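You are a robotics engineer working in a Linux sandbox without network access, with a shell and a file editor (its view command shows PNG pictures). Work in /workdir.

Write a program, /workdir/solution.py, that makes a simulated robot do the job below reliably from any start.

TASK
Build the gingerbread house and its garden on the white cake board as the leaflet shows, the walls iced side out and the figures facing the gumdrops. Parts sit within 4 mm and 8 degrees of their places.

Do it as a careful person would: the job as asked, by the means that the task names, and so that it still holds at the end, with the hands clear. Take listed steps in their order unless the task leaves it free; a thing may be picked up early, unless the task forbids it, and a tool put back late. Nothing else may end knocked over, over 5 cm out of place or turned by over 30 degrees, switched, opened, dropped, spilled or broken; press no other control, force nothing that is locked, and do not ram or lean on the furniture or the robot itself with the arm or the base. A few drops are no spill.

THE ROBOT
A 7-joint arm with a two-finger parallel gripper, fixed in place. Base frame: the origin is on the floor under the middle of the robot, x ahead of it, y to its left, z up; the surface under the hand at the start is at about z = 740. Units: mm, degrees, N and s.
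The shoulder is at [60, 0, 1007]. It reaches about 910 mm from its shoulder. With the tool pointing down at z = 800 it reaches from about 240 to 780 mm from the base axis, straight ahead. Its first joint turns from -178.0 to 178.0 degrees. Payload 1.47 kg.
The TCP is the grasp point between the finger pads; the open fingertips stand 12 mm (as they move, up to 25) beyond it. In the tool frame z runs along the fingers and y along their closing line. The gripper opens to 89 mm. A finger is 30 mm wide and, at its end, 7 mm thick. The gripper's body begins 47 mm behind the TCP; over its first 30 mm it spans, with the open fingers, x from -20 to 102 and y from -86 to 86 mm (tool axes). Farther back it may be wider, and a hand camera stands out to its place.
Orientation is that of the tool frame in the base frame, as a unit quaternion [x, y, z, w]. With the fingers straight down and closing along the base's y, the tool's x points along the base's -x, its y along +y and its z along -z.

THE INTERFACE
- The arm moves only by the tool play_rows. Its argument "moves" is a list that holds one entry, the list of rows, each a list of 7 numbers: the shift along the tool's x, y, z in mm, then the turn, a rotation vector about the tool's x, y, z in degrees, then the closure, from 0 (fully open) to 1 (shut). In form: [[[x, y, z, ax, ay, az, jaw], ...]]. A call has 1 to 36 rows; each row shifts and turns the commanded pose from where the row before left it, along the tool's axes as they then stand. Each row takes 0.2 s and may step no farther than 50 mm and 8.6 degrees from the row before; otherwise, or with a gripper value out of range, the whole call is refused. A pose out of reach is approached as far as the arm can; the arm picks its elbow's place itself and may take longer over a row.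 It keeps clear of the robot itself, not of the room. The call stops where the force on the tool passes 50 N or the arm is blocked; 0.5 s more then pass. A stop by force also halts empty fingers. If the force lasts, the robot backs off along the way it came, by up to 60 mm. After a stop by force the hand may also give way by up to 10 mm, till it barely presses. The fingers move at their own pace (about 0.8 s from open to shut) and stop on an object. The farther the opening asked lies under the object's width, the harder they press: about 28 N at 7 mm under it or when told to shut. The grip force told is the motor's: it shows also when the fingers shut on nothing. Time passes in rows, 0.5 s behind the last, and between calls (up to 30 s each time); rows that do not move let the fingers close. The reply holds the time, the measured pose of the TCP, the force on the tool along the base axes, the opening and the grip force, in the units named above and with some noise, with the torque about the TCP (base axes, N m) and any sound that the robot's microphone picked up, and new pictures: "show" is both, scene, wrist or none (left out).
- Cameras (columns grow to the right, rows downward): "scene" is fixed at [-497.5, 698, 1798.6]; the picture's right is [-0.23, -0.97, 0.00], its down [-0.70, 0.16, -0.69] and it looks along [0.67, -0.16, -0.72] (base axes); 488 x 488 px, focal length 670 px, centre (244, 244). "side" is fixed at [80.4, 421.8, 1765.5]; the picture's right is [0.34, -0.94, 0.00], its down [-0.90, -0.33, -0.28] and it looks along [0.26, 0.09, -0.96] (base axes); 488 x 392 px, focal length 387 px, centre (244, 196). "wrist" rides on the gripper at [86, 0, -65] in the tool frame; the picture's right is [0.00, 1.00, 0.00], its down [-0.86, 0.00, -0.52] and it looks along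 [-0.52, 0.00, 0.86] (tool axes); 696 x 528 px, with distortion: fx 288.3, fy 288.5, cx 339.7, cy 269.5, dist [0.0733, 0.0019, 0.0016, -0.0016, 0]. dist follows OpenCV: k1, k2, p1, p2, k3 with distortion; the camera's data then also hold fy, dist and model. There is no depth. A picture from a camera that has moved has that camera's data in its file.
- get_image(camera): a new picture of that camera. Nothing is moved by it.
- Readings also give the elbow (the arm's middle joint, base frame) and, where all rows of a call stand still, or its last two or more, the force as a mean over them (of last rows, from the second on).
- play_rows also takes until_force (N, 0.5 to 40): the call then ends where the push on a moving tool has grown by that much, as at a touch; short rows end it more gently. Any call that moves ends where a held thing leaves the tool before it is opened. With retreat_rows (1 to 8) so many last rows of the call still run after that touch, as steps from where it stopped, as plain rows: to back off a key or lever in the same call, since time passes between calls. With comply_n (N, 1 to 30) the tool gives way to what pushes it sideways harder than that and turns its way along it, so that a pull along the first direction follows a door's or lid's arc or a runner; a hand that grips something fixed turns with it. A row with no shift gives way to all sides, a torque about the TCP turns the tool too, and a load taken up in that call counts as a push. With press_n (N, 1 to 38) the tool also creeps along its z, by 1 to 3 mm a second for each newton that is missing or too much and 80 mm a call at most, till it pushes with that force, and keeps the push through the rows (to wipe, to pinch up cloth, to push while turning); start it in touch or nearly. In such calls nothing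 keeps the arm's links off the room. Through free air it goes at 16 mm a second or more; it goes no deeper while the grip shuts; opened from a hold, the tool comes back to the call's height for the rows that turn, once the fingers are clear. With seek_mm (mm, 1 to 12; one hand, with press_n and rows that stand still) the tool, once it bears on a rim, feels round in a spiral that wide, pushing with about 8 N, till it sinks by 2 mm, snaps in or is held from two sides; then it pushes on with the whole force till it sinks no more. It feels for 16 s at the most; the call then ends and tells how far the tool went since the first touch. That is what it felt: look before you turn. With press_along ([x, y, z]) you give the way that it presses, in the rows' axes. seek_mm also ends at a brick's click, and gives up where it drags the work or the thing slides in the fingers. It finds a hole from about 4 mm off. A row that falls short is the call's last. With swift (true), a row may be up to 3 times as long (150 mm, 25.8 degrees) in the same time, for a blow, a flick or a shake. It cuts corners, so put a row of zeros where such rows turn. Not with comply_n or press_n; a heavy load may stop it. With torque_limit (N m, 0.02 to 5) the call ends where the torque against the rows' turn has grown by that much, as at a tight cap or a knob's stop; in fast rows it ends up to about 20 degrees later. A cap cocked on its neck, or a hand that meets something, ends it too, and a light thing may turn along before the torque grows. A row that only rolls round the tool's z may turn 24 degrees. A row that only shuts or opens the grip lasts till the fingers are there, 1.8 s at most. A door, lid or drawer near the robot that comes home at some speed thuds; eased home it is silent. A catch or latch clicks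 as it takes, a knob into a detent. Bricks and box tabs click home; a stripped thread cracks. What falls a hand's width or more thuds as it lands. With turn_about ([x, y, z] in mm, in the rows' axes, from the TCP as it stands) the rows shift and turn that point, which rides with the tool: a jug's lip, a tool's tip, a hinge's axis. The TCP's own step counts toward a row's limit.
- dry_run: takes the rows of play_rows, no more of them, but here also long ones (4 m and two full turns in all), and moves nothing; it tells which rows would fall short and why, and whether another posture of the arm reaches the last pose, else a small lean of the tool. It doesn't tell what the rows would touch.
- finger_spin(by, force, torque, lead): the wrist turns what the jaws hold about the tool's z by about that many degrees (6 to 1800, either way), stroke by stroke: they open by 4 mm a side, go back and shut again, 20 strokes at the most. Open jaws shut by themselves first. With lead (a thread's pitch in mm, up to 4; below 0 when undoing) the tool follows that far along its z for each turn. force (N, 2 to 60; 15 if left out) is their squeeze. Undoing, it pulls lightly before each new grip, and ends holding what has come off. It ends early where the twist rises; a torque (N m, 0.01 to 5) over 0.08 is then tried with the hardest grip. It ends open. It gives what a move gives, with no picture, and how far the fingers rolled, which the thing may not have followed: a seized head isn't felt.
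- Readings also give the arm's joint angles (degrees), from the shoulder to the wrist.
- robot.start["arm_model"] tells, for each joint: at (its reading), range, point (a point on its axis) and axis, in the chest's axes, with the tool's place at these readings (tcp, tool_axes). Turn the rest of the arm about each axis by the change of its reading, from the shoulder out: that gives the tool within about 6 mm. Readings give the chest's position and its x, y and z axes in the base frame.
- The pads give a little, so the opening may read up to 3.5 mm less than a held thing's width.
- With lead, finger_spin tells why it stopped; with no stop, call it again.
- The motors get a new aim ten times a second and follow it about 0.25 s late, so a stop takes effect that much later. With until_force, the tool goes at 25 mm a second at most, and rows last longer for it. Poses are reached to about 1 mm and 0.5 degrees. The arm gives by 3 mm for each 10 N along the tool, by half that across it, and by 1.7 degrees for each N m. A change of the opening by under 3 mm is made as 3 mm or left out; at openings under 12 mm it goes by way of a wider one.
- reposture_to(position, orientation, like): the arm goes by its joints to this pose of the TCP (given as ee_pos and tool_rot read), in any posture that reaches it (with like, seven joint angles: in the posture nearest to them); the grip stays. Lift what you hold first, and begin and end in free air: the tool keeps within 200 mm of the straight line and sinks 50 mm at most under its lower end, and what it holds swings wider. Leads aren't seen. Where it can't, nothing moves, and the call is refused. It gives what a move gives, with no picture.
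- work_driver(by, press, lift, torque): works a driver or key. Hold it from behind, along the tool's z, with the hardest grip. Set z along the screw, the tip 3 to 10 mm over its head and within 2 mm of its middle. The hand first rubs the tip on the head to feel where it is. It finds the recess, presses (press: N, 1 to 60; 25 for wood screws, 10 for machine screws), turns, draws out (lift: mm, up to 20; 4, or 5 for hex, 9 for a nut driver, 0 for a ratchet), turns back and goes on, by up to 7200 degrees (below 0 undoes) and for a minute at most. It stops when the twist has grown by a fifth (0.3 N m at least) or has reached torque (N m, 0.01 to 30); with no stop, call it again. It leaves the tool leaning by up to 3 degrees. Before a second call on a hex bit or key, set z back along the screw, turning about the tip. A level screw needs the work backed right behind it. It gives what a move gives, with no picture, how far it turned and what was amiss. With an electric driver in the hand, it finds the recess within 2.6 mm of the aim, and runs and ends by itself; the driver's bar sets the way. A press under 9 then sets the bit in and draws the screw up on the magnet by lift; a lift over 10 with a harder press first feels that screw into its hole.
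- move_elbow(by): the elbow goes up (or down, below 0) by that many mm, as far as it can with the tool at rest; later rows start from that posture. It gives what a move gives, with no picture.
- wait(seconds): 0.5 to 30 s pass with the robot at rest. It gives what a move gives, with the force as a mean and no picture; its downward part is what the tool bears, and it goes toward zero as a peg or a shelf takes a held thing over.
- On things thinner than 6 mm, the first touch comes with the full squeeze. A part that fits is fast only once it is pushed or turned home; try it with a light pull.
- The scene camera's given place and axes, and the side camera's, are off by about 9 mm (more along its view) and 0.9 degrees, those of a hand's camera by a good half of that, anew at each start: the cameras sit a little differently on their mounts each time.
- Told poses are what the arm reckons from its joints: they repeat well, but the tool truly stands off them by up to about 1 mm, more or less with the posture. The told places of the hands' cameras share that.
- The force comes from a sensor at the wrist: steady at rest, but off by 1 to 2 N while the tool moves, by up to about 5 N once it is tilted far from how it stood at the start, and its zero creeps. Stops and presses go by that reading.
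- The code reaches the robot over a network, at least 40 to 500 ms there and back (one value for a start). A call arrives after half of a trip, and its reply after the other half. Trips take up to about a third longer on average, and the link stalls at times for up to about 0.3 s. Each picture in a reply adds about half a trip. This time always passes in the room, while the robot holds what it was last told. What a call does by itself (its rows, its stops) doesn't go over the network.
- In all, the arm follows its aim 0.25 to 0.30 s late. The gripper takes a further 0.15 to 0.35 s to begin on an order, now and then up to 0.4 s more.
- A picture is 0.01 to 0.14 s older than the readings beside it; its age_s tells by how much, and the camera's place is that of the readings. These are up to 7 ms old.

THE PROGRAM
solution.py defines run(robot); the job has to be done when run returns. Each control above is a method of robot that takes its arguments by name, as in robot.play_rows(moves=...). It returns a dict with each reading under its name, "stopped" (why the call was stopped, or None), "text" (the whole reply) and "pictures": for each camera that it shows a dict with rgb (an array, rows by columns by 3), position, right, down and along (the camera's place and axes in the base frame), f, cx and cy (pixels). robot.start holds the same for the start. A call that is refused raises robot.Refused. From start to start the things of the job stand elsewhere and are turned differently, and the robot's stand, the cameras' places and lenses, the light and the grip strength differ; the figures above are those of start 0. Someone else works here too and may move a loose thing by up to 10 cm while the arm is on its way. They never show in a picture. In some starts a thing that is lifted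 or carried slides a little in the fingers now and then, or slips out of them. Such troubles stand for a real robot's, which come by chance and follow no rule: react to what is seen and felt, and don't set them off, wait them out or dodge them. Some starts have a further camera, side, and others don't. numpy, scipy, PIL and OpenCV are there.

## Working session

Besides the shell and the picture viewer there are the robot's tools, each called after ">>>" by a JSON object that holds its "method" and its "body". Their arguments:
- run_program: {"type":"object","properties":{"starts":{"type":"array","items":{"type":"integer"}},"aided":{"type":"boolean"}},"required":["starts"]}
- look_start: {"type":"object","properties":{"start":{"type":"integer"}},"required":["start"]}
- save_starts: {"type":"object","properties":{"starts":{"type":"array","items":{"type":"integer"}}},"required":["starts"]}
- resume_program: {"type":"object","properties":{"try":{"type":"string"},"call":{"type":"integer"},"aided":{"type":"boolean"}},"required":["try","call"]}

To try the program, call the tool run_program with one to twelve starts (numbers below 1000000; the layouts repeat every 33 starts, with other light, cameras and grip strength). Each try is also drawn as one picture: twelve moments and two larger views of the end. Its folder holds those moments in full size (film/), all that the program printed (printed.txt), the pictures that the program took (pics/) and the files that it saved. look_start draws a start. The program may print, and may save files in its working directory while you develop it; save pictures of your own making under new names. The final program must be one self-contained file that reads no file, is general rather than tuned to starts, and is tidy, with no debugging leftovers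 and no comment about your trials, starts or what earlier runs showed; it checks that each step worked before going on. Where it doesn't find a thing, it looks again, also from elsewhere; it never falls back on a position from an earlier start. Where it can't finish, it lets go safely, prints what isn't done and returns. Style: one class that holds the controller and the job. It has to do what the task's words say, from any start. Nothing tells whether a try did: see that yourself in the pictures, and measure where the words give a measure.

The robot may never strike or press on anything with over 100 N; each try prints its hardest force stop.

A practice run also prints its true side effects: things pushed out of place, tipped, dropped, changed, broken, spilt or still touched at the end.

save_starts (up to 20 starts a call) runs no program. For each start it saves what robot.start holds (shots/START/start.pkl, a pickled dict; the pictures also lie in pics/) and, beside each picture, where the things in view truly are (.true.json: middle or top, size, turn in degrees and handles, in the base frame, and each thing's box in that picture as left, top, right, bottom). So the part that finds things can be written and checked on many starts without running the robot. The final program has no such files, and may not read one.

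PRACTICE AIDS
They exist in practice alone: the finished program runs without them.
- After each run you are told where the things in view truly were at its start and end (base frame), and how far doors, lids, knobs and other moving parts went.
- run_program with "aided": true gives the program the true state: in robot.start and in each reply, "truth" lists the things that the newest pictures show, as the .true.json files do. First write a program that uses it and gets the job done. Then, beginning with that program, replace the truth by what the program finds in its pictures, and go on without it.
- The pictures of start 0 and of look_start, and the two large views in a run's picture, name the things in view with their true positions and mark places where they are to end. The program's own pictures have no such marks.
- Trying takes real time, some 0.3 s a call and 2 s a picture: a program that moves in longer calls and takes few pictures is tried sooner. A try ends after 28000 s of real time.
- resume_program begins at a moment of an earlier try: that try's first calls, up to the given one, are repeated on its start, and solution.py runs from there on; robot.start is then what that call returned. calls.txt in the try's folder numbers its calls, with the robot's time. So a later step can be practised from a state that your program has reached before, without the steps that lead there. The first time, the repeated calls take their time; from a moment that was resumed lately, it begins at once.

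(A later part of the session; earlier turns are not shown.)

```bash
cd /workdir && sed -n 1,470p src/c_job.py
```

```text
    def relocate(self, stand):
        """Looks for the board, the rack or the tray around its last place."""
        views = []
        for attempt in range(4):
            views.append(self.look(stand.pose[:3, 3], 330, earlier=views))
            if attempt:
                riders = [(part, inv(stand.pose) @ part.pose) for part in self.known() if part.on is stand]
                around = level(stand.pose)
                for part, _ in riders:
                    part.pose = None
                T, score = self.search(stand, views, around, 140, np.arange(-36, 37, 2), 4, (9, 9, 1.5, 0, 0, 5))
                for part, seat in riders:
                    self.put(part, stand.pose @ seat)
                self.log("relocate", stand.name, (inv(stand.pose) @ T)[:3, 3], score)  #D
                if score > 0.35:
                    self.put(stand, T)
                    self.put(stand, self.fit(stand, views, (3, 3, 1.5, 0, 0, 2))[0])
                    return views
        raise RuntimeError(f"the {stand.name} was not found again")

    def refresh(self, stand, views, limit=9.0):
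        """Corrects the pose of a plate by up to `limit` from close views. False if it is not where it was."""
        T, score = self.fit(stand, views, (1.5, 1.5, 0.8, 0.05, 0.05, 0.4), level(stand.pose), reach=8)
        self.log("  refresh", stand.name, (inv(stand.pose) @ T)[:3, 3], spin(inv(stand.pose) @ T), score)  #D
        there = score > 0.5 and norm((T - stand.pose)[:3, 3]) < limit
        if there:
            self.put(stand, level(T))
        return there

    def refit(self, thing, views, slack, start):
        """Fits a part that should be near this pose; a biscuit may also lean in its slot."""
        fits = [self.fit(thing, views, slack, start, 4 if thing.kind == "gumdrop" else 10)]
        if thing.kind == "biscuit" and fits[0][1] < 0.7:
            fits += [self.fit(thing, views, slack, start @ pose(rx=lean), 10) for lean in (-6, 6)]
        return max(fits, key=lambda result: result[1])

    @staticmethod
    def beside(plate, point):
        """How far the point lies outside the plate's rim."""
        return max(abs(carry(inv(plate.pose), point)[:2]) - plate.shape.corners[2, :2])

    # ------------------------------------------------------------ finding the loose parts

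    def ground(self, origin, direction, height):
        """Where a ray comes down to this height above the plates, or above the table beside them."""
        point = origin + direction * (self.table + 16 + height - origin[2]) / direction[2]
        if any(self.beside(plate, point) < 0 for plate in (self.board, self.rack, self.tray)):
            return point
        return origin + direction * (self.table + height - origin[2]) / direction[2]

    def spot(self, thing, views):
        """Places that look like this gumdrop, this slab's knob or this stick's stripes; the likeliest first."""
        paint, height, size = {"ginger": ("red", 15, 430), "candy": ("red", 6, 70)}.get(thing.paint, (thing.paint, 10, 340))
        places = []
        for view in views:
            mask = sum(stencil(view, other.shape.solids, other.pose) for other in self.known(thing) if other.kind != "base")
            for pixel, area, roundness in blobs(view, paint, cv2.dilate(mask, np.ones((5, 5)))):
                sight = rays(view, pixel)[0]
                if sight[2] < -0.3:
                    point = self.ground(view.pose[:3, 3], sight, height)
                    depth, lean = (point - view.pose[:3, 3]) @ view.pose[:3, 2], sight @ view.pose[:3, 2]
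                    odd = abs(np.log(area * (depth / view.lens[0, 0]) ** 2 * lean / size))
                    if odd < 1.3:
                        places.append((point, roundness * np.exp(-odd ** 2) * sight[2] ** 2))
        ranked = []
        while places:
            best = max(places, key=lambda place: place[1])[0]
            ranked.append((sum(weight for point, weight in places if norm(point - best) < 28), best))
            places = [place for place in places if norm(place[0] - best) >= 28]
        self.log("  spots", thing.name, [(round(w, 2), carry(inv(self.board.pose), p).round()) for w, p in sorted(ranked, key=lambda place: -place[0])[:4]])  #D
        return [point for _, point in sorted(ranked, key=lambda place: -place[0])]

    def fit_slab(self, thing, views, near):
        T, score = max((self.search(thing, views, pose(*(knob - 15 * UP)), 20, range(0, 180, 4), 2, (6, 6, 8, 12, 12, 6))
                        for knob in (near, triangulate(views, "red", near))), key=lambda result: result[1])

        def icing(T):
            return sum(np.sum(likeness(read(view, pixels[None])[0], "white")[framed(view, pixels) & framed(view, pixels[::-1])])
                       for view in views for pixels in [project(view, carry(T, SCALLOPS))])

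        sunk = self.ground(T[:3, 3], -UP, 0)[2] - T[2, 3] > 5
        self.log("  slab", thing.name, T[:3, 3], bearing(T[:3, 0]), angle(T[:3, 2], UP), score, icing(T) - icing(T @ pose(rz=180)))  #D
        return max(T, T @ pose(rz=180), key=icing), 0.0 if sunk else score

    def fit_gumdrop(self, thing, views, near):
        centre = triangulate(views, thing.paint, near)
        leans = [(0, 0), (180, 0), *itertools.product([90], range(0, 360, 45)), *itertools.product([45, 135], range(0, 360, 90))]
        fits = [self.fit(thing, views, HANDLING["gumdrop"].slack, pose(*centre, rz=side) @ pose(ry=lean), 8) for lean, side in leans]
        T, score = max(fits, key=lambda result: result[1])
        self.log("  gumdrop", thing.name, carry(inv(self.board.pose), T[:3, 3]), "axis", self.board.pose[:3, :3].T @ T[:3, 2], score, "next", max([s for U, s in fits if angle(U[:3, 2], T[:3, 2]) > 25] + [0]))  #D
        return self.fit(thing, views, HANDLING["gumdrop"].slack, T, 3)

    def fit_stick(self, thing, views, near):
        """Fits a stick that lies or stands near this point, on the table or on a plate, or is in a seat there."""
        poses = [stand.pose @ seat for stand, seat in self.seats(thing) if norm((stand.pose @ seat)[:2, 3] - near[:2]) < 60]
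        for height in (self.table, self.table + 16):
            lying = pose(*near[:2], height + 6, ry=90 * (thing.kind == "post"))
            poses += self.sweep(thing, views, lying, 80, range(0, 180, 4), 2)[:3]
            poses += self.sweep(thing, views, pose(*near[:2], height), 60, [0], 2) if thing.kind == "post" else []
        fits = [self.fit(thing, views, HANDLING[thing.kind].slack, T) for T in poses]
        self.log("  stick", [(carry(inv(self.board.pose) @ T, thing.shape.middle).round(), round(s, 2)) for T, s in sorted(fits, key=lambda r: -r[1])[:2]])  #D
        return max(fits, key=lambda result: result[1])

    def identify(self, thing, point):
        """Takes close looks at a place; if the slab, stick or gumdrop is there, notes its pose and gives the views."""
        fitter, distance = {"slab": (self.fit_slab, 170), "gumdrop": (self.fit_gumdrop, 120)}.get(
            thing.kind, (self.fit_stick, 160))
        views = []
        across = downward(bearing(point - self.shoulder) + np.clip(self.twist(self.aim), -75, 75))[:3, 1]
        across *= np.sign(across @ (self.aim[:3, 3] - point))
        for toward in (UP + 0.7 * across, UP - 0.7 * across, UP):
            views.append(self.look(point, distance, toward, earlier=views, thing=thing))
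            if len(views) > 1:
                T, score = fitter(thing, views, point)
                if score > 0.55:
                    thing.on = None
                    self.put(thing, T)
                    return views
        return None

    def map_loose_parts(self):
        """Notes roughly where the slabs and the gumdrops lie, so that the hand keeps off them."""
        views = [self.look(carry(self.tray.pose, (x, y, 0)), 300) for x, y in ((-130, 60), (-90, -110), (110, -90), (110, 90))]
        self.refresh(self.tray, views)
        loose = [part for part in self.parts if part.kind in ("slab", "gumdrop") and not part.done]
        for part in loose:
            part.on = None
            self.put(part, None)
        for part in loose:
            if part.kind == "slab":
                fits = (self.fit_slab(part, views, point) for point in self.spot(part, views)[:4])
                self.put(part, next((T for T, score in fits if score > 0.5), None))
            else:
                self.put(part, next((pose(*point) for point in self.spot(part, views)), None))

    def find(self, thing):
        """Looks for a part that is not where it was thought to be."""
        self.log("FIND", thing.name)  #D
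        last = self.tray.pose[:3, 3] if thing.low is None else self.ground((thing.low + thing.high) / 2, -UP, 0)
        thing.on = None
        self.put(thing, None)
        if thing.kind == "biscuit":
            thing.on, seat = min(self.seats(thing), key=lambda pair: norm((pair[0].pose @ pair[1])[:3, 3] - last))
            self.put(thing, thing.on.pose @ seat)
            self.relocate(thing.on)
            return
        tried = []
        for place in [last] + [carry(self.tray.pose, (x, y, 0)) for x, y in (
                (-140, 60), (-140, -110), (60, -150), (160, -60), (160, 100), (0, 150), (-300, -130), (-300, 150), (-460, 0))]:
            for point in self.spot(thing, [self.look(place, 260)])[:2]:
                if all(norm(point - other) > 20 for other in tried):
                    tried.append(point)
                    if self.identify(thing, point):
                        return
        raise RuntimeError("it was not found")

    # ------------------------------------------------------------ planning a move

    def grasps(self, thing):
        """(cost, tool pose in the thing's frame) of the ways to take hold of it."""
        tip = fingertip(HANDLING[thing.kind].width)
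        if thing.kind == "gumdrop":
            axis = thing.pose[:3, 2]
            sides = [bearing(plate.pose[:3, 0]) + side for plate, step in ((self.board, 15), (self.tray, 90))
                     for side in range(0, 360, step)]
            sides += [bearing(axis), bearing(-axis)] if abs(axis[2]) < 0.98 else []
            for side, (pitch, shift), depth in itertools.product(sides, GUMDROP_HOLDS, (3.5, 6)):
                grasp = inv(thing.pose) @ at(thing.pose[:3, 3], downward(side, pitch)) @ pose(shift, 0, depth - tip)
                yield abs(pitch) / 20 + abs(shift) / 8 + (6 - depth) / 4 + 8 * abs(grasp[2, 1]), grasp
            return
        if thing.kind == "post" and abs(thing.pose[2, 2]) < 0.5:
            # The lower corners of the fingers take a lying post near one end, so that it can be stood up.
            for end, pitch, along in itertools.product((1, -1), (0, -40, -30, 35, 42, 50, 57), (21, 12)):
                corner = self.middle(thing) + end * along * thing.pose[:3, 2]
                corner[2] = max(corner[2] - 5, self.ground(corner, -UP, 1.3)[2])
                lean = downward(bearing(-end * thing.pose[:3, 2]) + 180 * (pitch < 0), pitch)
                yield (21 - along) / 6, inv(thing.pose) @ at(corner, lean) @ pose(math.copysign(16, pitch), 0, -tip)
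            return
        top = thing.shape.corners[:, 2].max()
        pinch, sides, pitches, shifts = {"biscuit": (top * 0.88 - 6, (0, 180), range(-50, 51, 5), (0,)),
                                         "post": (47, range(0, 360, 15), range(-30, 41, 10), (0,)),
                                         "ridge": (12, (0, 180), (0, -20, 20, -35, 35), (0, -9, 9, -18, 18)),
                                         "slab": (23.5, range(0, 360, 30), (0, -15, 15, -25, 25), (0,))}[thing.kind]
        for side, pitch, shift in itertools.product(sides, pitches, shifts):
            grasp = pose(shift, 0, pinch) @ downward(side, pitch) @ pose(z=15 - tip)
            if thing.kind in ("slab", "ridge"):
                grasp = grasp @ pose(x=-pitch / 4)
                corners = carry(grasp, [(-15, 0, tip), (15, 0, tip)])
                grasp = pose(z=pinch - 15 - corners[:, 2].min()) @ grasp
            yield abs(pitch) / (6 if thing.kind in ("slab", "ridge") else 12) + abs(shift) / 9, grasp

    @staticmethod
    def turnings(grasp):
        """The ways to set down a gumdrop that is held so: cost, the hand's pitch, and the height of its middle.

        The first way puts it into its dimple. The others put it on the tray, where it falls on its base if it is
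        nearly upright, and on its side otherwise."""
        across, lean = abs(grasp[2, 1]), np.degrees(np.arctan2(grasp[2, 0], -grasp[2, 2]))
        pitches = np.array([lean, lean, -30, -20, -10, 0, 20, 35, 45, 60])
        down = np.outer(np.cos(np.radians(pitches)), grasp[:3, 2]) - np.outer(np.sin(np.radians(pitches)), grasp[:3, 0])
        tilts = np.degrees(np.arccos(np.clip(-down[:, 2], -1, 1)))
        resting = np.append(6.5, (down[1:] @ GUMDROP.corners.T).max(1))
        heights = np.maximum(resting, 1.4 + (down @ carry(grasp, [(x, 0, 25) for x in (-16, 16)]).T).max(1))
        costs = np.where(tilts < 27, 15 + tilts / 5, np.where(abs(tilts - 92) < 32, 30 + abs(tilts - 90) / 10, 45))
        costs[0] = 0
        if across > 0.3:
            costs = np.append(np.inf, np.full(9, 36 if across > 0.95 else 44))
        drops = heights - resting
        allowed = (abs(pitches - 15) < 48) & (drops < [2.5] + [6] * 9)
        return np.where(allowed, costs + drops / 2 + abs(pitches) / 30, np.inf), pitches, heights

    def seats(self, thing):
        """(stand, seat) of the thing's place on the board, and of the empty slots and holes off it that would take it."""
        others = [other for other in self.known(self.held) if other.shape is thing.shape]
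        seats = [(getattr(self, stand), seat) for _, form, stand, seat, _ in STEPS if form is thing.shape and stand]
        return [(self.board, thing.goal)] + [(stand, seat) for stand, seat in seats if all(
            norm(self.middle(other) - carry(stand.pose @ seat, thing.shape.middle)) > 10 for other in others)]

    def free_spots(self, thing):
        """Two places on the tray where the thing can lie clear of the others, and is easy to take again."""
        spots = carry(self.tray.pose, [(x, y, 0) for x in (-60, -10, 40) for y in (-15, 25, 65)])
        others = [self.middle(other) for other in self.known(thing) if other.kind != "base"]
        return sorted(spots, key=lambda p: self.strain(at(p, downward(bearing(p), 0, 30))) * 8
                      + norm(p - self.tray.pose[:3, 3]) / 4 - min(80, norm(others - p, axis=1).min()))[:2]

    def targets(self, thing, grasp):
        """(cost, target) of the poses in which a thing that is held so may be let go.

        Those off the board are stops on the way, where the hand takes a new hold."""
        targets = []
        if thing.kind == "gumdrop":
            spots = self.free_spots(thing)
            ready = all(part.done for part in self.parts if part.kind != "gumdrop")
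            dimple = [carry(self.board.pose, (*thing.goal[:2, 3], 0))] * ready
            for way, (cost, pitch, height) in enumerate(zip(*self.turnings(grasp))):
                places = [] if cost == np.inf else spots if way else dimple
                for (rank, spot), side in itertools.product(enumerate(places), range(0, 360, 15)):
                    T = at(spot + height * UP, downward(bearing(self.board.pose[:3, 0]) + side, pitch) @ inv(grasp))
                    # On its side, it is best taken again if it lies across the arm and points away from the house.
                    awkward = 4 * abs(T[:3, 2] @ unit(spot - self.shoulder)) + 3 * (T[:3, 2] @ self.board.pose[:3, 0] < 0)
                    targets.append((cost + rank / 2 + awkward * (cost >= 30), Record(pose=T, stand=self.tray if way else self.board)))
        elif thing.kind == "post" and abs(grasp[2, 2]) < 0.25:
            for spot, side in itertools.product(self.free_spots(thing), range(0, 360, 15)):
                T = downward(side) @ inv(grasp)
                T = pose(*(spot + 6 * UP - carry(T, thing.shape.middle))) @ T
                targets.append((30 + 4 * abs(T[:3, 2] @ unit(spot - self.shoulder)), Record(pose=T, stand=self.tray)))
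        else:
            turns = {"post": range(0, 360, 15), "ridge": (0, 180)}.get(thing.kind, (0,))
            over = END_FOR_END if thing.kind == "post" and grasp[2, 2] > 0 else np.eye(4)
            for (stand, seat), turn in itertools.product(self.seats(thing), turns):
                T = stand.pose @ seat @ pose(rz=turn) @ over
                cost = 30 * (thing.misses > 1) if stand is self.board else 8 + norm(T[:2, 3] - self.shoulder[:2]) / 100
                targets.append((cost, Record(pose=T, stand=stand)))
        return targets

    @staticmethod
    def backed_off(thing, T, distance=55):
        """The tool pose T, this far back along the way that the fingers come in."""
        return pose(z=distance) @ T if thing.kind == "gumdrop" else T @ pose(z=-distance)

    def opening(self, thing, grasp):
        if thing.kind == "gumdrop":
            return np.ptp(thing.shape.corners @ grasp[:3, 1]) + 8
        return HANDLING[thing.kind].opening

    def effort(self, thing, T, gap, leeway=0.0):
        """The cost of having the open hand at T, on its way there and back; leeway gives up some of its margin."""
        cost = self.strain(T)
        for distance, needed in ((0, 1.0), (14, 1.0), (32, 2.0), (55, 7.0)):
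            if cost < np.inf:
                room = self.clearance(self.backed_off(thing, T, distance), gap, (thing,)) + leeway
                cost += np.inf if room < needed else 3 / room
        if cost < np.inf:
            cost += self.strain(self.backed_off(thing, T)) / 2 + self.strain(pose(z=14) @ T) / 2
        return cost

    def choose_target(self, thing, grasp):
        gap = self.opening(thing, grasp)
        return cheapest([(cost + norm(spin(inv(self.aim) @ target.pose @ grasp)) / 300 * (thing is self.held), target)
                         for cost, target in self.targets(thing, grasp)],
                        lambda target: self.effort(thing, target.pose @ grasp, gap), 1.5)

    def choose_grasp(self, thing, leeway=0.0):
        """The best way to take the thing, counting the work of putting it down; None if the hand can't get at it."""
        def surcharge(grasp):
            cost = self.effort(thing, thing.pose @ grasp, self.opening(thing, grasp), leeway)
            if cost == np.inf or thing.kind == "gumdrop":
                return cost
            key = tuple(np.round(inv(grasp)[:3, 2 if thing.kind == "post" else 0:], 1).ravel())
            if key not in placing:
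                placing[key] = self.choose_target(thing, grasp)[0]
            return cost + placing[key]

        placing = {}
        options = [(cost + norm(spin(inv(self.aim) @ thing.pose @ grasp)) / 150
                    + (self.turnings(grasp)[0].min() if thing.kind == "gumdrop" else 0), grasp)
                   for cost, grasp in self.grasps(thing)]
        cost, grasp = cheapest(options, surcharge, 1.5)
        if grasp is not None: self.log("  grasp", thing.name, cost, "side", wrap(side_of(thing.pose @ grasp) - bearing(self.board.pose[:3, 0])), "tilt", angle((thing.pose @ grasp)[:3, 2], -UP), "span", self.posture(thing.pose @ grasp).span, "room", self.clearance(thing.pose @ grasp, self.opening(thing, grasp), (thing,)), inv(grasp)[:3, 3], self.turnings(grasp)[0].min() if thing.kind == "gumdrop" else "")  #D
        return grasp

    def make_room(self, thing):
        """Frees a part that lies in a tight spot, or takes up a gumdrop that is in the way. False if it can't."""
        if self.tray_pulls < 2 and 0 < self.beside(self.tray, self.middle(thing)) < 30 and self.draw_tray(thing):
            return True
        if thing.kind == "gumdrop":
            return self.nudge(thing)
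        distances = {norm(self.middle(other) - self.middle(thing)): other
                     for other in self.known() if other.kind == "gumdrop" and not other.done}
        if thing.paint != "candy" or min(distances, default=np.inf) > 60:
            return False
        self.pick(distances[min(distances)])
        return True

    def plan_push(self, thing, heading, length):
        """The cost and the two ends of the best stroke that pushes a gumdrop so with the tips of the shut fingers."""
        way = pose(*self.ground(thing.pose[:3, 3], -UP, 2), rz=heading)
        strokes = []
        for sign, pitch, roll, aside in itertools.product((1, -1), (0, -15, 15), (0, 20, 35), (0, -5, 5, -10, 10)):
            T = downward(-90 * sign, pitch, roll * sign) @ pose(z=-fingertip(0))
            tips = carry(T, rectangle(0, 0, 30, 14, fingertip(0)))
            stroke = [way @ pose(x - tips[:, 0].max(), aside, -tips[:, 2].min()) @ T for x in (-14, length - 9.5)]
            strokes.append((abs(pitch) / 10 + abs(roll - 20) / 15 + abs(aside) / 4 + sum(map(self.strain, stroke)), stroke))

        def surcharge(stroke):
            start, end = stroke
            room = min(*(self.clearance(pose(z=z) @ start, 0) for z in (0, 12, 30, 55)), self.clearance(end, 0, (thing,)))
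            return 3 / room if room > 0.8 else np.inf

        return cheapest(strokes, surcharge)

    def nudge(self, thing):
        """Pushes a gumdrop a little way, to where the hand can take it."""
        here = thing.pose
        hulls = [faces for other in self.known(thing) for faces in other.hulls]
        options = []
        for heading, length in itertools.product(range(0, 360, 15), (22, 40, 55)):
            track = np.insert(here[:3, 3] + np.outer(np.linspace(8, length, 5), pose(rz=heading)[:3, 0]), 3, 1, axis=1)
            room = np.min([(track @ faces.T).max(axis=1) for faces in hulls], axis=0)
            if room.min() > 7:
                cost, stroke = self.plan_push(thing, heading, length)
                options.append((cost + length / 10 - min(30, room[-1]) / 3, (stroke, at(track[-1, :3], here))))

        def surcharge(option):
            # It may not get all the way, so the hand should be able to take it a little short of there as well.
            for share, cost in ((1, np.inf), (0.75, 5)):
                self.put(thing, here + share * (option[1] - here))
                if self.choose_grasp(thing) is None:
                    return cost
            return 0

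        _, best = cheapest(options, surcharge)
        self.put(thing, here)
        if best is None:
            return False
        (start, end), there = best
        self.log("  NUDGE", (end - start)[:3, 3] @ self.board.pose[:3, :3], carry(inv(start), here[:3, 3]), angle(start[:3, 2], -UP), self.strain(start), self.clearance(start, 0))  #D
        self.gap = 0
        self.travel(self.backed_off(thing, start))
        if self.move(start, step=3.5, until_force=1.5) and self.move(end, step=2.5, until_force=4):
            self.put(thing, there)
        self.log("  nudged", (self.tool - start)[:3, 3], self.reply["stopped"])  #D
        self.move(self.backed_off(thing, self.aim), step=12)
        return True

    def draw_tray(self, thing):
        """Draws the tray a little away from the thing, by one of its blocks."""
        holds = [self.tray.pose @ pose(x, -71, 2.5) @ downward(side) @ pose(z=-fingertip(10))
                 for x in (0, -80) for side in (90, 270)]
        _, T = cheapest([(0, T) for T in holds], lambda T: self.effort(self.tray, T, 26))
        if T is None:
            return False
        x, y = carry(inv(self.tray.pose), self.middle(thing))[:2] / self.tray.shape.corners[2, :2]
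        pull = pose(*(-20 * (self.tray.pose[:3, 0] * np.sign(x) if abs(x) > abs(y) else self.tray.pose[:3, 1] * np.sign(y))))
        self.log("  PULL", pull[:3, 3])  #D
        self.gap = 26
        self.travel(self.backed_off(self.tray, T))
        self.tray_pulls += 1
        if self.move(T, step=4, until_force=2.5):
            self.set_gap(6.5)
            self.move(pull @ T, step=2.5, until_force=15)
            self.log("  pulled", (self.tool - T)[:3, 3], self.reply["grip_force"], self.reply["wrist_force"])  #D
            self.put(self.tray, pose(*(self.tool - T)[:2, 3]) @ self.tray.pose)
            self.set_gap(26)
        self.move(self.backed_off(self.tray, self.aim), step=15)
        self.map_loose_parts()
        return True

    # ------------------------------------------------------------ picking

    def settle(self, T, point, tolerance, axes=np.eye(4)):
        """Goes to the tool pose T, with a point of the tool frame within the tolerances along the axes.

        The motors go by coarse steps, so the hand rocks a little about the point until they happen to suit."""
        for k in range(8):
            self.move(T @ about(point, pose(rx=0.5 * np.sin(2.4 * k), ry=0.5 * np.cos(2.4 * k) * bool(k))))
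            error = (carry(self.tool, point) - carry(T, point)) @ axes[:3, :3]
            if norm(error / tolerance) < 1 + k / 8:
                break
        return error

    def measure(self, thing):
        """Looks at the thing from the side and from where the hand will go in. Gives the grasp, or None."""
        if thing.kind == "gumdrop":
            self.gap = HANDLING["gumdrop"].opening
            views = self.identify(thing, thing.pose[:3, 3])
            if views is None:
                return self.find(thing)
            for plate in (self.board, self.tray):
                if self.beside(plate, thing.pose[:3, 3]) < 50 and not self.refresh(plate, views):
                    self.relocate(plate)
        grasp = self.choose_grasp(thing)
        if grasp is None:
            if self.make_room(thing):
                return None
            grasp = self.choose_grasp(thing, leeway=2.5)
        if grasp is None:
            self.trouble = "the hand can't get at it"
            return self.find(thing)
        self.gap = self.opening(thing, grasp)
        if thing.kind != "gumdrop":
            above, middle = self.backed_off(thing, thing.pose @ grasp), self.middle(thing)
            across = above[:3, 1] * math.copysign(1, above[:3, 1] @ (self.shoulder - middle))
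            views = [self.look(middle, 115 + 0.6 * thing.shape.radius, UP + across, above, thing=thing)]
            if thing.on is not None and not self.refresh(thing.on, views):
                self.relocate(thing.on)
                return None
        views.append(self.view_from(self.backed_off(thing, thing.pose @ grasp)))
        handling = HANDLING[thing.kind]
        T, score = self.refit(thing, views, handling.slack, thing.pose)
        last = thing.paint != "candy" and self.match(thing, T, views[-1], 2)
        self.log("  measure", thing.name, T[:3, 3], (inv(thing.pose) @ T)[:3, 3], spin(inv(thing.pose) @ T), score, last and (last.hits / last.count, last.count))  #D
        if score < handling.sure or (last and last.hits < 0.6 * handling.sure * last.count - 3):
            return self.find(thing)
        if thing.kind == "slab" and is_red(views[-1], carry(T, circle(0, 0, 5, 22))).mean() < 0.5:
            return self.find(thing)
        if thing.kind == "gumdrop":
            grasp = inv(T) @ pose(*(T - thing.pose)[:3, 3]) @ thing.pose @ grasp
        self.put(thing, T)
        return grasp

    def grip(self, thing):
        """Closes softly on the thing. The grip force scatters, so a weak hold is let go and tried again."""
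        handling, opening = HANDLING[thing.kind], self.gap
        squeeze = handling.squeeze
        for attempt in range(8):
            self.set_gap(squeeze)
            force = self.reply["grip_force"]
            self.log("  grip", squeeze, self.reply["finger_gap"], force)  #D
            if force >= handling.firm * (1 if attempt < 4 else 0.7):
                return True
            if force < 0.4 and attempt >= 2:
                break
            self.set_gap(min(opening, handling.width + 12))
            if thing.kind != "biscuit":
                squeeze = max(squeeze - 0.5, handling.squeeze - 1)
        self.set_gap(opening)
        return False

    def pick(self, thing):
        """Takes hold of the thing, if it is found where it should be."""
        if thing.pose is None:
            self.find(thing)
        grasp = self.measure(thing)
        if grasp is None:
            return
        T = thing.pose @ grasp
        if thing.kind == "biscuit":
            # Shutting the empty fingers zeroes their drift, which is more than a biscuit can bear.
```

```bash
cd /workdir && sed -n 471,1000p src/c_job.py; cat src/z_debug.py build.py
```

```text
            self.set_gap(0)
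            self.set_gap(self.opening(thing, grasp))
        self.move(self.backed_off(thing, T, 42), rest=0)
        self.move(T, step=3.5, until_force=2.5)
        self.log("  down", (inv(T) @ self.tool)[:3, 3], self.reply["stopped"], self.reply["wrist_force"])  #D
        short = norm((T - self.tool)[:3, 3])
        if self.reply["stopped"] and short < 3.5:
            T = self.backed_off(thing, T, short + 0.5)
        if short < 3.5:
            self.settle(T, (0, 0, 0), (1.2, 0.8, 0.6 if thing.kind == "ridge" else 1.2), T)
        if short >= 3.5 or not self.grip(thing):
            self.trouble = "the fingers did not get hold of it"
            self.move(self.backed_off(thing, T), step=15)
            return self.find(thing)
        if thing.kind == "gumdrop" and abs(grasp[2, 1]) < 0.3:
            grasp = swing(UP - grasp[2, 1] * grasp[:3, 1], UP) @ grasp
            off = inv(self.tool) @ T
        else:
            off = inv(self.tool) @ thing.pose @ grasp
        self.held, self.hold = thing, pose(off[0, 3], 0, off[2, 3], ry=spin(off)[1]) @ inv(grasp)
        if thing.kind == "post" and thing.on is None:
            self.hold = self.hold @ END_FOR_END if grasp[2, 2] > 0 else self.hold
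            thing.misses = 1

    def lift(self):
        self.held.on = None
        self.move(pose(z=14) @ self.aim, step=4, rest=0)
        self.log("  lifted", self.reply["grip_force"], self.reply["wrist_force"])  #D

    # ------------------------------------------------------------ placing

    def check_hold(self, view):
        """Compares the held thing with a picture, and notes how it has slid in the fingers."""
        thing = self.held
        pads = view.tool @ pose(z=12)
        still, expected = self.fit(thing, [view], (0.3, 0.3, 0.3, 0.25, 0.3, 0.25), reach=3, axes=pads)
        slid, score = self.fit(thing, [view], (0.6 if thing.kind == "post" else 3, 0.3, 3, 0.3, 3, 0.3), reach=14, axes=pads)
        D = inv(pads) @ slid @ inv(thing.pose) @ pads; E = inv(pads) @ still @ inv(thing.pose) @ pads  #D
        self.log("  hold", expected, E[:3, 3], spin(E), "loose", score, D[:3, 3], spin(D), self.reply["grip_force"])  #D
        steady = score < max(expected + 0.15, 0.4)
        if not steady: self.log("SLID")  #D
        if not steady or thing.kind == "post":
            self.put(thing, still if steady else slid)
            self.hold = inv(view.tool) @ thing.pose
        return steady

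    def bring(self, T, **options):
        """Moves the held thing to the pose T."""
        return self.move(T @ inv(self.hold), **options)

    def easiest(self, *poses):
        """The number of the pose of the held thing that suits the arm best and leaves the hand most room."""
        tools = [T @ inv(self.hold) for T in poses]
        return int(np.argmin([self.strain(T) - self.clearance(T, self.gap) / 10 for T in tools]))

    def press_home(self, target):
        """Lowers the held thing, which is in its slot or hole, to the bottom."""
        for force in (1.2, 1.8):
            if self.bring(target @ pose(z=-0.8), step=1.0, until_force=force, rest=0):
                break
            if (inv(target) @ self.held.pose)[2, 3] < 2:
                break
        self.log("  seated", (inv(target) @ self.held.pose)[:3, 3], self.reply["stopped"] and "STOP", self.reply["wrist_force"])  #D
        if (inv(target) @ self.held.pose)[2, 3] > 2.5:
            raise RuntimeError("it does not go home")

    def square_up(self, target):
        """Stands the held post or biscuit on the flat beside its seat. That rights it and tells how far it has slid."""
        thing, stand = self.held, target.stand
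        foot = thing.shape.corners[thing.shape.corners[:, 2] == 0]
        rims = carry(stand.pose, stand.shape.edges[:, 0])
        load = carry(self.hold, thing.shape.edges[::3, 0])

        def surcharge(T):
            corners, tool = carry(T, foot), pose(z=10) @ T @ inv(self.hold)
            flat = norm(corners[:, None] - rims, axis=2).min() > 10.5 and self.beside(stand, T[:3, 3]) < 0
            return self.strain(tool) if flat and self.clearance(tool, self.gap, load=load) > 7 else np.inf

        top = at((*target.pose[:2, 3], stand.pose[2, 3]), target.pose)
        _, T = cheapest([(np.hypot(x, y) / 20, top @ pose(x, y)) for x in range(-24, 25, 8) for y in range(-40, 41, 8)
                         if abs(y) > 12], surcharge)
        if T is not None:
            self.travel(pose(z=14) @ T @ inv(self.hold))
            if not self.bring(pose(z=-9) @ T, step=1.0, until_force=1.5, rest=0):
                self.log("  squared", (inv(T) @ thing.pose)[:3, 3], (inv(stand.pose) @ T)[:3, 3])  #D
                self.hold = inv(self.tool) @ at((*thing.pose[:2, 3], T[2, 3]), thing.pose)
            self.move(pose(z=14) @ self.aim, step=4)

    def feel_in(self, T, point, depth, play, tries):
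        """Lowers a point of the held thing by `depth` under the rim, which it meets at the pose T.

        The point has this much play along T's x and y. Where it meets the rim, the likeliest spot left is tried."""
        shifts = np.mgrid[-3:3.1:0.2, -3:3.1:0.2].reshape(2, -1).T
        odds = 1 / (1 + np.sum((shifts / (0.5 + self.held.misses)) ** 2, axis=1)) ** 2
        fits = np.exp(-np.sum(((shifts[:, None] - shifts) / play) ** 4, axis=2))
        axes, rim_height = level(T), carry(T, point)[2]
        if not self.bring(pose(z=3) @ T, step=2.5, until_force=1.5, rest=0):
            raise RuntimeError("it caught on the way down")
        for attempt in range(tries):
            shift = shifts[np.argmax(fits @ odds - 1e-4 * norm(shifts, axis=1))]
            above = pose(*(axes[:3, :2] @ shift + 2.5 * UP)) @ T
            error = self.settle(above @ inv(self.hold), carry(self.hold, point), (*np.multiply(play, 0.4), 2), axes)
            free = self.move(pose(z=-2.5 - depth) @ self.aim, step=0.7, until_force=0.9, rest=0)
            sunk = rim_height - carry(self.held.pose, point)[2]
            self.log("  peck", shift, shift + error[:2], sunk, "free" if free else "STOP", self.reply["wrist_force"])  #D
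            if free or sunk > 2.3:
                return pose(*(axes[:3, :2] @ (shift + error[:2])))
            odds *= 1 - 0.93 * np.exp(-np.sum(((shifts - shift - error[:2]) / play) ** 4, axis=1))
            self.move(pose(z=3) @ self.aim, step=3, rest=0)
        raise RuntimeError("it does not go in")

    def insert(self, target):
        """Sets the held post or biscuit into its hole or slot.

        A gable or a figure goes in by one corner, which then slides to the end of the slot."""
        thing = self.held
        if thing.kind == "post" or thing.shape is WALL:
            play = (0.55, 0.55) if thing.kind == "post" else (1.1, 0.8)
            self.press_home(self.feel_in(target @ pose(z=10), (0, 0, 0), 4.5, play, 9 if thing.kind == "post" else 4) @ target)
            return
        half = thing.shape.corners[0, 0]
        tilt, depth = (4, 5.5) if thing.shape is GABLE else (10, 3.5)

        def cornered(end, along, height, tilt):
            return target @ pose(end * along, 0, height) @ about((end * half, 0, 0), pose(ry=end * tilt))

        end = (1, -1)[self.easiest(*(cornered(end, 0, 5, tilt) for end in (1, -1)))]
        doubt = 2 + 2 * min(thing.misses, 2)
        target = self.feel_in(cornered(end, -1 - doubt, 10, tilt), (end * half, 0, 0), depth, (9, 0.8), 3) @ target
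        way = [cornered(end, doubt, 10 - depth, tilt), cornered(end, doubt, 8.5 - depth, tilt / 2),
               cornered(end, doubt - 0.5, 3.5, 0)]
        steps = [T @ inv(self.hold) for T in way]
        free = self.play(self.path(steps, 1.5, 1.2), until_force=2.5)
        self.log("  slid in", free, (inv(target) @ thing.pose)[:3, 3], self.reply["wrist_force"])  #D
        self.press_home(target)

    def lay(self, target, up, tolerance):
        """Lowers the held thing along `up` until it rests, or the fingers do."""
        above = pose(*(5 * up)) @ target
        self.bring(above, step=3, until_force=1.5, rest=0)
        self.settle(above @ inv(self.hold), self.hold[:3, 3], (tolerance, tolerance, 2), target)
        self.move(pose(*(-(5.5 if self.held.kind == 'gumdrop' else 7) * up)) @ self.aim, step=0.8, until_force=0.9, rest=0)
        self.log("  laid", (inv(target) @ self.held.pose)[:3, 3], self.reply["stopped"] and "STOP", self.reply["wrist_force"])  #D

    def hover(self, stand, seat, offset):
        """Holds the thing off its seat, and checks both the hold and the stand in a picture. Gives the seat's pose.

        The camera sees a held biscuit edge-on, so that hold is checked by touch alone."""
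        for _ in range(3):
            view = self.view_from(stand.pose @ seat @ offset @ inv(self.hold))
            steady = self.held.kind == "biscuit" or self.check_hold(view)
            if not self.refresh(stand, [view], 1.5):
                self.relocate(stand)
            elif steady:
                break
        return stand.pose @ seat

    def deliver(self, thing):
        """Carries the held thing to its place, or to a stop on the way, and sets it down. Gives its pose and stand."""
        _, target = self.choose_target(thing, inv(self.hold))
        if target is None:
            raise RuntimeError("the hand can't get to its place")
        upright = thing.kind in ("biscuit", "post") and target.pose[2, 2] > 0.9
        if upright and thing.misses:
            self.square_up(target)
        stand = target.stand
        seat = inv(stand.pose) @ target.pose @ pose(y=2 * (thing.kind == "slab"))
        up = (stand.pose @ seat)[:3, 2] if thing.kind == "slab" else UP
        self.log("  place", thing.name, stand.name, "side", wrap(side_of(target.pose @ inv(self.hold)) - bearing(self.board.pose[:3, 0])), "tilt", angle((target.pose @ inv(self.hold))[:3, 2], -UP), "room", self.clearance(target.pose @ inv(self.hold), 25), "lean", angle(target.pose[:3, 2], UP), target.pose[2, 3])  #D
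        if thing.shape is WALL and stand is self.board:
            # A wall passes down between the gables askew, where it has more room.
            entries = [pose(-3.3 * end, 3, 14) @ about((45 * end, 0, 0), pose(rz=-22 * end)) for end in (1, -1)]
            entry = entries[self.easiest(*(target.pose @ entry for entry in entries))]
            T = self.hover(stand, seat, pose(z=104) @ entry)
            if not self.bring(T @ entry, step=3.5, until_force=1.5):
                raise RuntimeError("it caught on the way down")
            self.play(self.path([T @ pose(z=14) @ inv(self.hold)], 4, 4))
        else:
            T = self.hover(stand, seat, pose(*(22 * up @ target.pose[:3, :3])))
        if upright:
            self.insert(T)
        else:
            self.lay(T, up, 0.6 if stand is self.board or thing.kind == "ridge" else 3)
        return T, stand if upright or stand is self.board or thing.kind == "ridge" else None

    def place(self, thing):
        """Puts the held thing down and checks it. A biscuit that leans in its own slot is only set straight."""
        if thing.on is self.board and thing.kind == "biscuit" and not thing.misses:
            T, stand = self.board.pose @ thing.goal, self.board
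            self.press_home(T)
        else:
            self.lift()
            T, stand = self.deliver(thing)
        self.held, thing.misses = None, 0
        self.put(thing, T)
        self.set_gap(self.opening(thing, inv(self.hold)))
        self.move(self.backed_off(thing, self.aim), step=12, rest=2, show="wrist" if stand is self.board else "none")
        thing.on = stand
        if stand is self.board:
            self.put(thing, self.board.pose @ thing.goal)
            self.examine(thing, [self.latest()])

    # ------------------------------------------------------------ checking

    def verdict(self, thing, views):
        """Notes whether the views show the thing well within the allowance, and where it is."""
        goal, handling = self.board.pose @ thing.goal, HANDLING[thing.kind]
        free = np.sign(handling.slack)
        T, score = self.fit(thing, views, free * (1, 1, 1, 2, 2, 2), goal, 4)
        other = self.refit(thing, views, free * (4, 4, 4, 6, 6, 6), goal)
        self.log("  tight", thing.name, (inv(goal) @ T)[:3, 3], spin(inv(goal) @ T), score, "loose", other[1])  #D
        if other[1] > score + 0.08:
            T, score = other
        off = inv(goal) @ T
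        shift, turn = norm(carry(off, thing.shape.middle) - thing.shape.middle), norm(spin(off))
        self.log("  CHECK", thing.name, off[:3, 3], spin(off), score)  #D
        thing.done = score > handling.sure and shift < 3 and turn < 6.5
        self.put(thing, T if score > handling.sure else goal)

    def examine(self, thing, views):
        """Judges a part on the board by these views and a close one, and by another if it seems to be amiss."""
        middle = self.middle(thing)
        outward = middle - carry(self.board.pose, PEAK[:3, 3]) + unit(self.shoulder - middle)
        across = self.aim[:3, 1] * np.sign(self.aim[:3, 1] @ outward)
        for toward in (UP + across, UP + unit(outward * (1, 1, 0))):
            views = views + [self.look(middle, 115 + 0.6 * thing.shape.radius, toward, earlier=views, thing=thing)]
            self.refresh(self.board, views)
            self.verdict(thing, views)
            if thing.done:
                break

    def inspect(self):
        """Looks the board over from two sides, to see that the parts on it still sit in their places."""
        self.log("== inspect")  #D
        centre, (right, back) = carry(self.board.pose, (0, 10, 20)), self.board.pose[:3, :2].T
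        views = []
        for side in (-1, 1):
            views.append(self.look(centre, 240, UP + 0.7 * side * right - 0.4 * back, earlier=views))
        if not self.refresh(self.board, views):
            self.relocate(self.board)
        for part in self.parts:
            if part.done and sum(m.count for view in views if (m := self.match(part, part.pose, view, 2))) > 30:
                self.verdict(part, views)
                if not part.done:
                    self.examine(part, [])

    # ------------------------------------------------------------ the job

    def attempt(self, action, *arguments):
        """Does something that may fail. After a failure the hand draws up out of any tight spot."""
        try:
            action(*arguments)
            return True
        except (RuntimeError, self.robot.Refused) as error:
            self.trouble = str(error)
            self.log("ERROR", error, [l for l in traceback.format_exc().split("\n") if ", in " in l][-3:])  #D
        with contextlib.suppress(RuntimeError, self.robot.Refused):
            if self.held is not None or self.clearance(self.aim, self.gap) < 20:
                self.move(self.within_reach(pose(z=40) @ self.aim), step=10)
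        return False

    def survey(self):
        self.floor, self.gap = self.table + 275, 30
        for stand in (self.board, self.rack, self.tray, self.leaflet, *self.parts):
            self.put(stand, None)
        views = self.find_stands([self.find_board()])
        self.floor = self.table + 60
        self.calibrate(views)
        self.map_loose_parts()

    def assemble(self, thing):
        """Brings a part to its place. That may take several holds, also of what is in the way, and several tries."""
        for attempt in range(8):
            self.log("==", thing.name, attempt)  #D
            if self.held is None:
                self.attempt(self.pick, thing)
            held = self.held
            if held is not None and not self.attempt(self.place, held):
                held.misses += 1
            if thing.done:
                break

    def complete(self, stage):
        """Does the parts of a stage in their order, and again those that the inspection finds amiss."""
        for _ in range(3):
            for part in stage:
                if not part.done:
                    self.assemble(part)
                if not part.done and (part.kind != "gumdrop" or self.held is not None):
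                    return False
            self.attempt(self.inspect)
            if all(part.done for part in stage):
                return True
        return False

    def set_aside(self):
        """Sets the held thing down gently: in the middle of the tray if it can, else where the hand is."""
        T = downward(bearing(self.tray.pose[:3, 3]))
        depth = -carry(T @ self.hold, self.held.shape.corners)[:, 2].min()
        thing = self.held
        self.attempt(self.travel, at(carry(self.tray.pose, (0, 20, depth + 70)), T))
        if self.held is not None:
            self.move(pose(z=self.table - thing.low[2]) @ self.aim, step=3, until_force=1.5)
        self.held = None
        self.set_gap(self.gap + 20)

    def build(self):
        if any(self.attempt(self.survey) for _ in range(3)):
            all(self.complete(stage) for stage in (self.parts[:4], self.parts[4:6], self.parts[6:]))
        if self.held is not None:
            self.attempt(self.set_aside)
        self.attempt(self.route, self.overhead())
        left = [part.name for part in self.parts if not part.done]
        print(f"Not done: {', '.join(left)}. Last trouble: {self.trouble}." if left else "The house and its garden are built.")


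def run(robot):
    try:  #D
        b = Builder(robot); return b.build()  #D
    finally:  #D
        b.dump()  #D
    Builder(robot).build()


import pickle, time, os, traceback  #D
np.set_printoptions(suppress=True, precision=2, linewidth=220, legacy="1.25")  #D
def _log(self, *a):  #D
    print(f"[{self.calls} {self.reply['time']:.0f}s]", *[round(float(x), 2) if isinstance(x, (float, np.floating)) else x for x in a], file=open('log.txt', 'a'))  #D
    if a[0] == "==" and self.held is None: self.kept.append(dict(time=self.reply["time"], what=a[1:], aim=self.aim.tolist(), gap=self.gap, lens=self.lens_error.tolist(), gains=self.gains["wrist"].tolist(), table=self.table, pulls=self.tray_pulls, shoulder=self.shoulder.tolist(), things=[(None if t.pose is None else t.pose.tolist(), t.on and t.on.name, t.done) for t in self.things]))  #D
def _extra(self):  #D
    return [l for l in self.reply['text'].split('\n') if l.split(':')[0] not in ('time','ee_pos','tool_rot','wrist_force','moment','finger_gap','grip_force','joint angles','elbow','chest position','chest axes','mean force',"joints allow a turn about the tool's z of")]  #D
def _draw(self, thing, T, found, x, score):  #D
    self.fits.append(dict(call=self.calls, name=thing.name, T=T, x=x, score=score, views=[dict(number=m.view.number, camera=m.view.camera, pose=m.view.pose, lens=m.view.lens, dist=m.view.dist, tool=m.view.tool, gap=m.view.gap, count=m.count, pixels=m.pixels.astype('f4'), model=project(m.view, carry(T, outline(thing.shape.edges, T, m.view)[:, 0])).astype('f4')) for m in found]))  #D
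def _dump(self):  #D
    pickle.dump(dict(fits=self.fits, gains=self.gains, lens_error=self.lens_error, kept=self.kept, trail=self.trail, things={t.name: t.pose for t in self.things}), open('dump.pkl', 'wb'))  #D
    print("cpu", round(time.process_time() - _t0), "calls", self.calls, "shots", self.shots)  #D
def _watch(self):  #D
    self.trail.append((self.calls, self.reply["time"], self.tool, self.reply["joint angles"], self.reply["wrist_force"], self.reply["grip_force"], self.reply["finger_gap"], self.held and self.held.name, self.hold, self.reply.get("truth")))  #D
    truth = self.reply.get("truth")  #D
    if truth and self.held is not None and self.held.kind != "gumdrop" and self.reply.get("pictures"):  #D
        things = truth["things"] if isinstance(truth, dict) else truth  #D
        mid = self.middle(self.held); t = min(things, key=lambda t: norm(t["centre"] - mid))  #D
        self.log("    truth", t["name"], (t["centre"] - mid) @ self.tool[:3, :3])  #D
Builder.watch, Builder.trail = _watch, []  #D
Builder.log, Builder.extra, Builder.draw, Builder.dump, Builder.calls, Builder.shots, Builder.fits, Builder.kept = _log, _extra, _draw, _dump, 0, 0, [], []  #D
_t0 = time.process_time()  #D
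Builder.counts = {}  #D
import sys,re
job=sys.argv[1]; final=len(sys.argv)>2
s=''.join(open(f'src/{n}.py').read() for n in ('a_core','b_ctl',job)+(() if final else ('z_debug',)))
if final: s=''.join(l for l in s.splitlines(True) if not l.rstrip().endswith('#D'))
open('solution.py','w').write(s); compile(s,'s','exec'); print(len(s.splitlines()),'lines')
```

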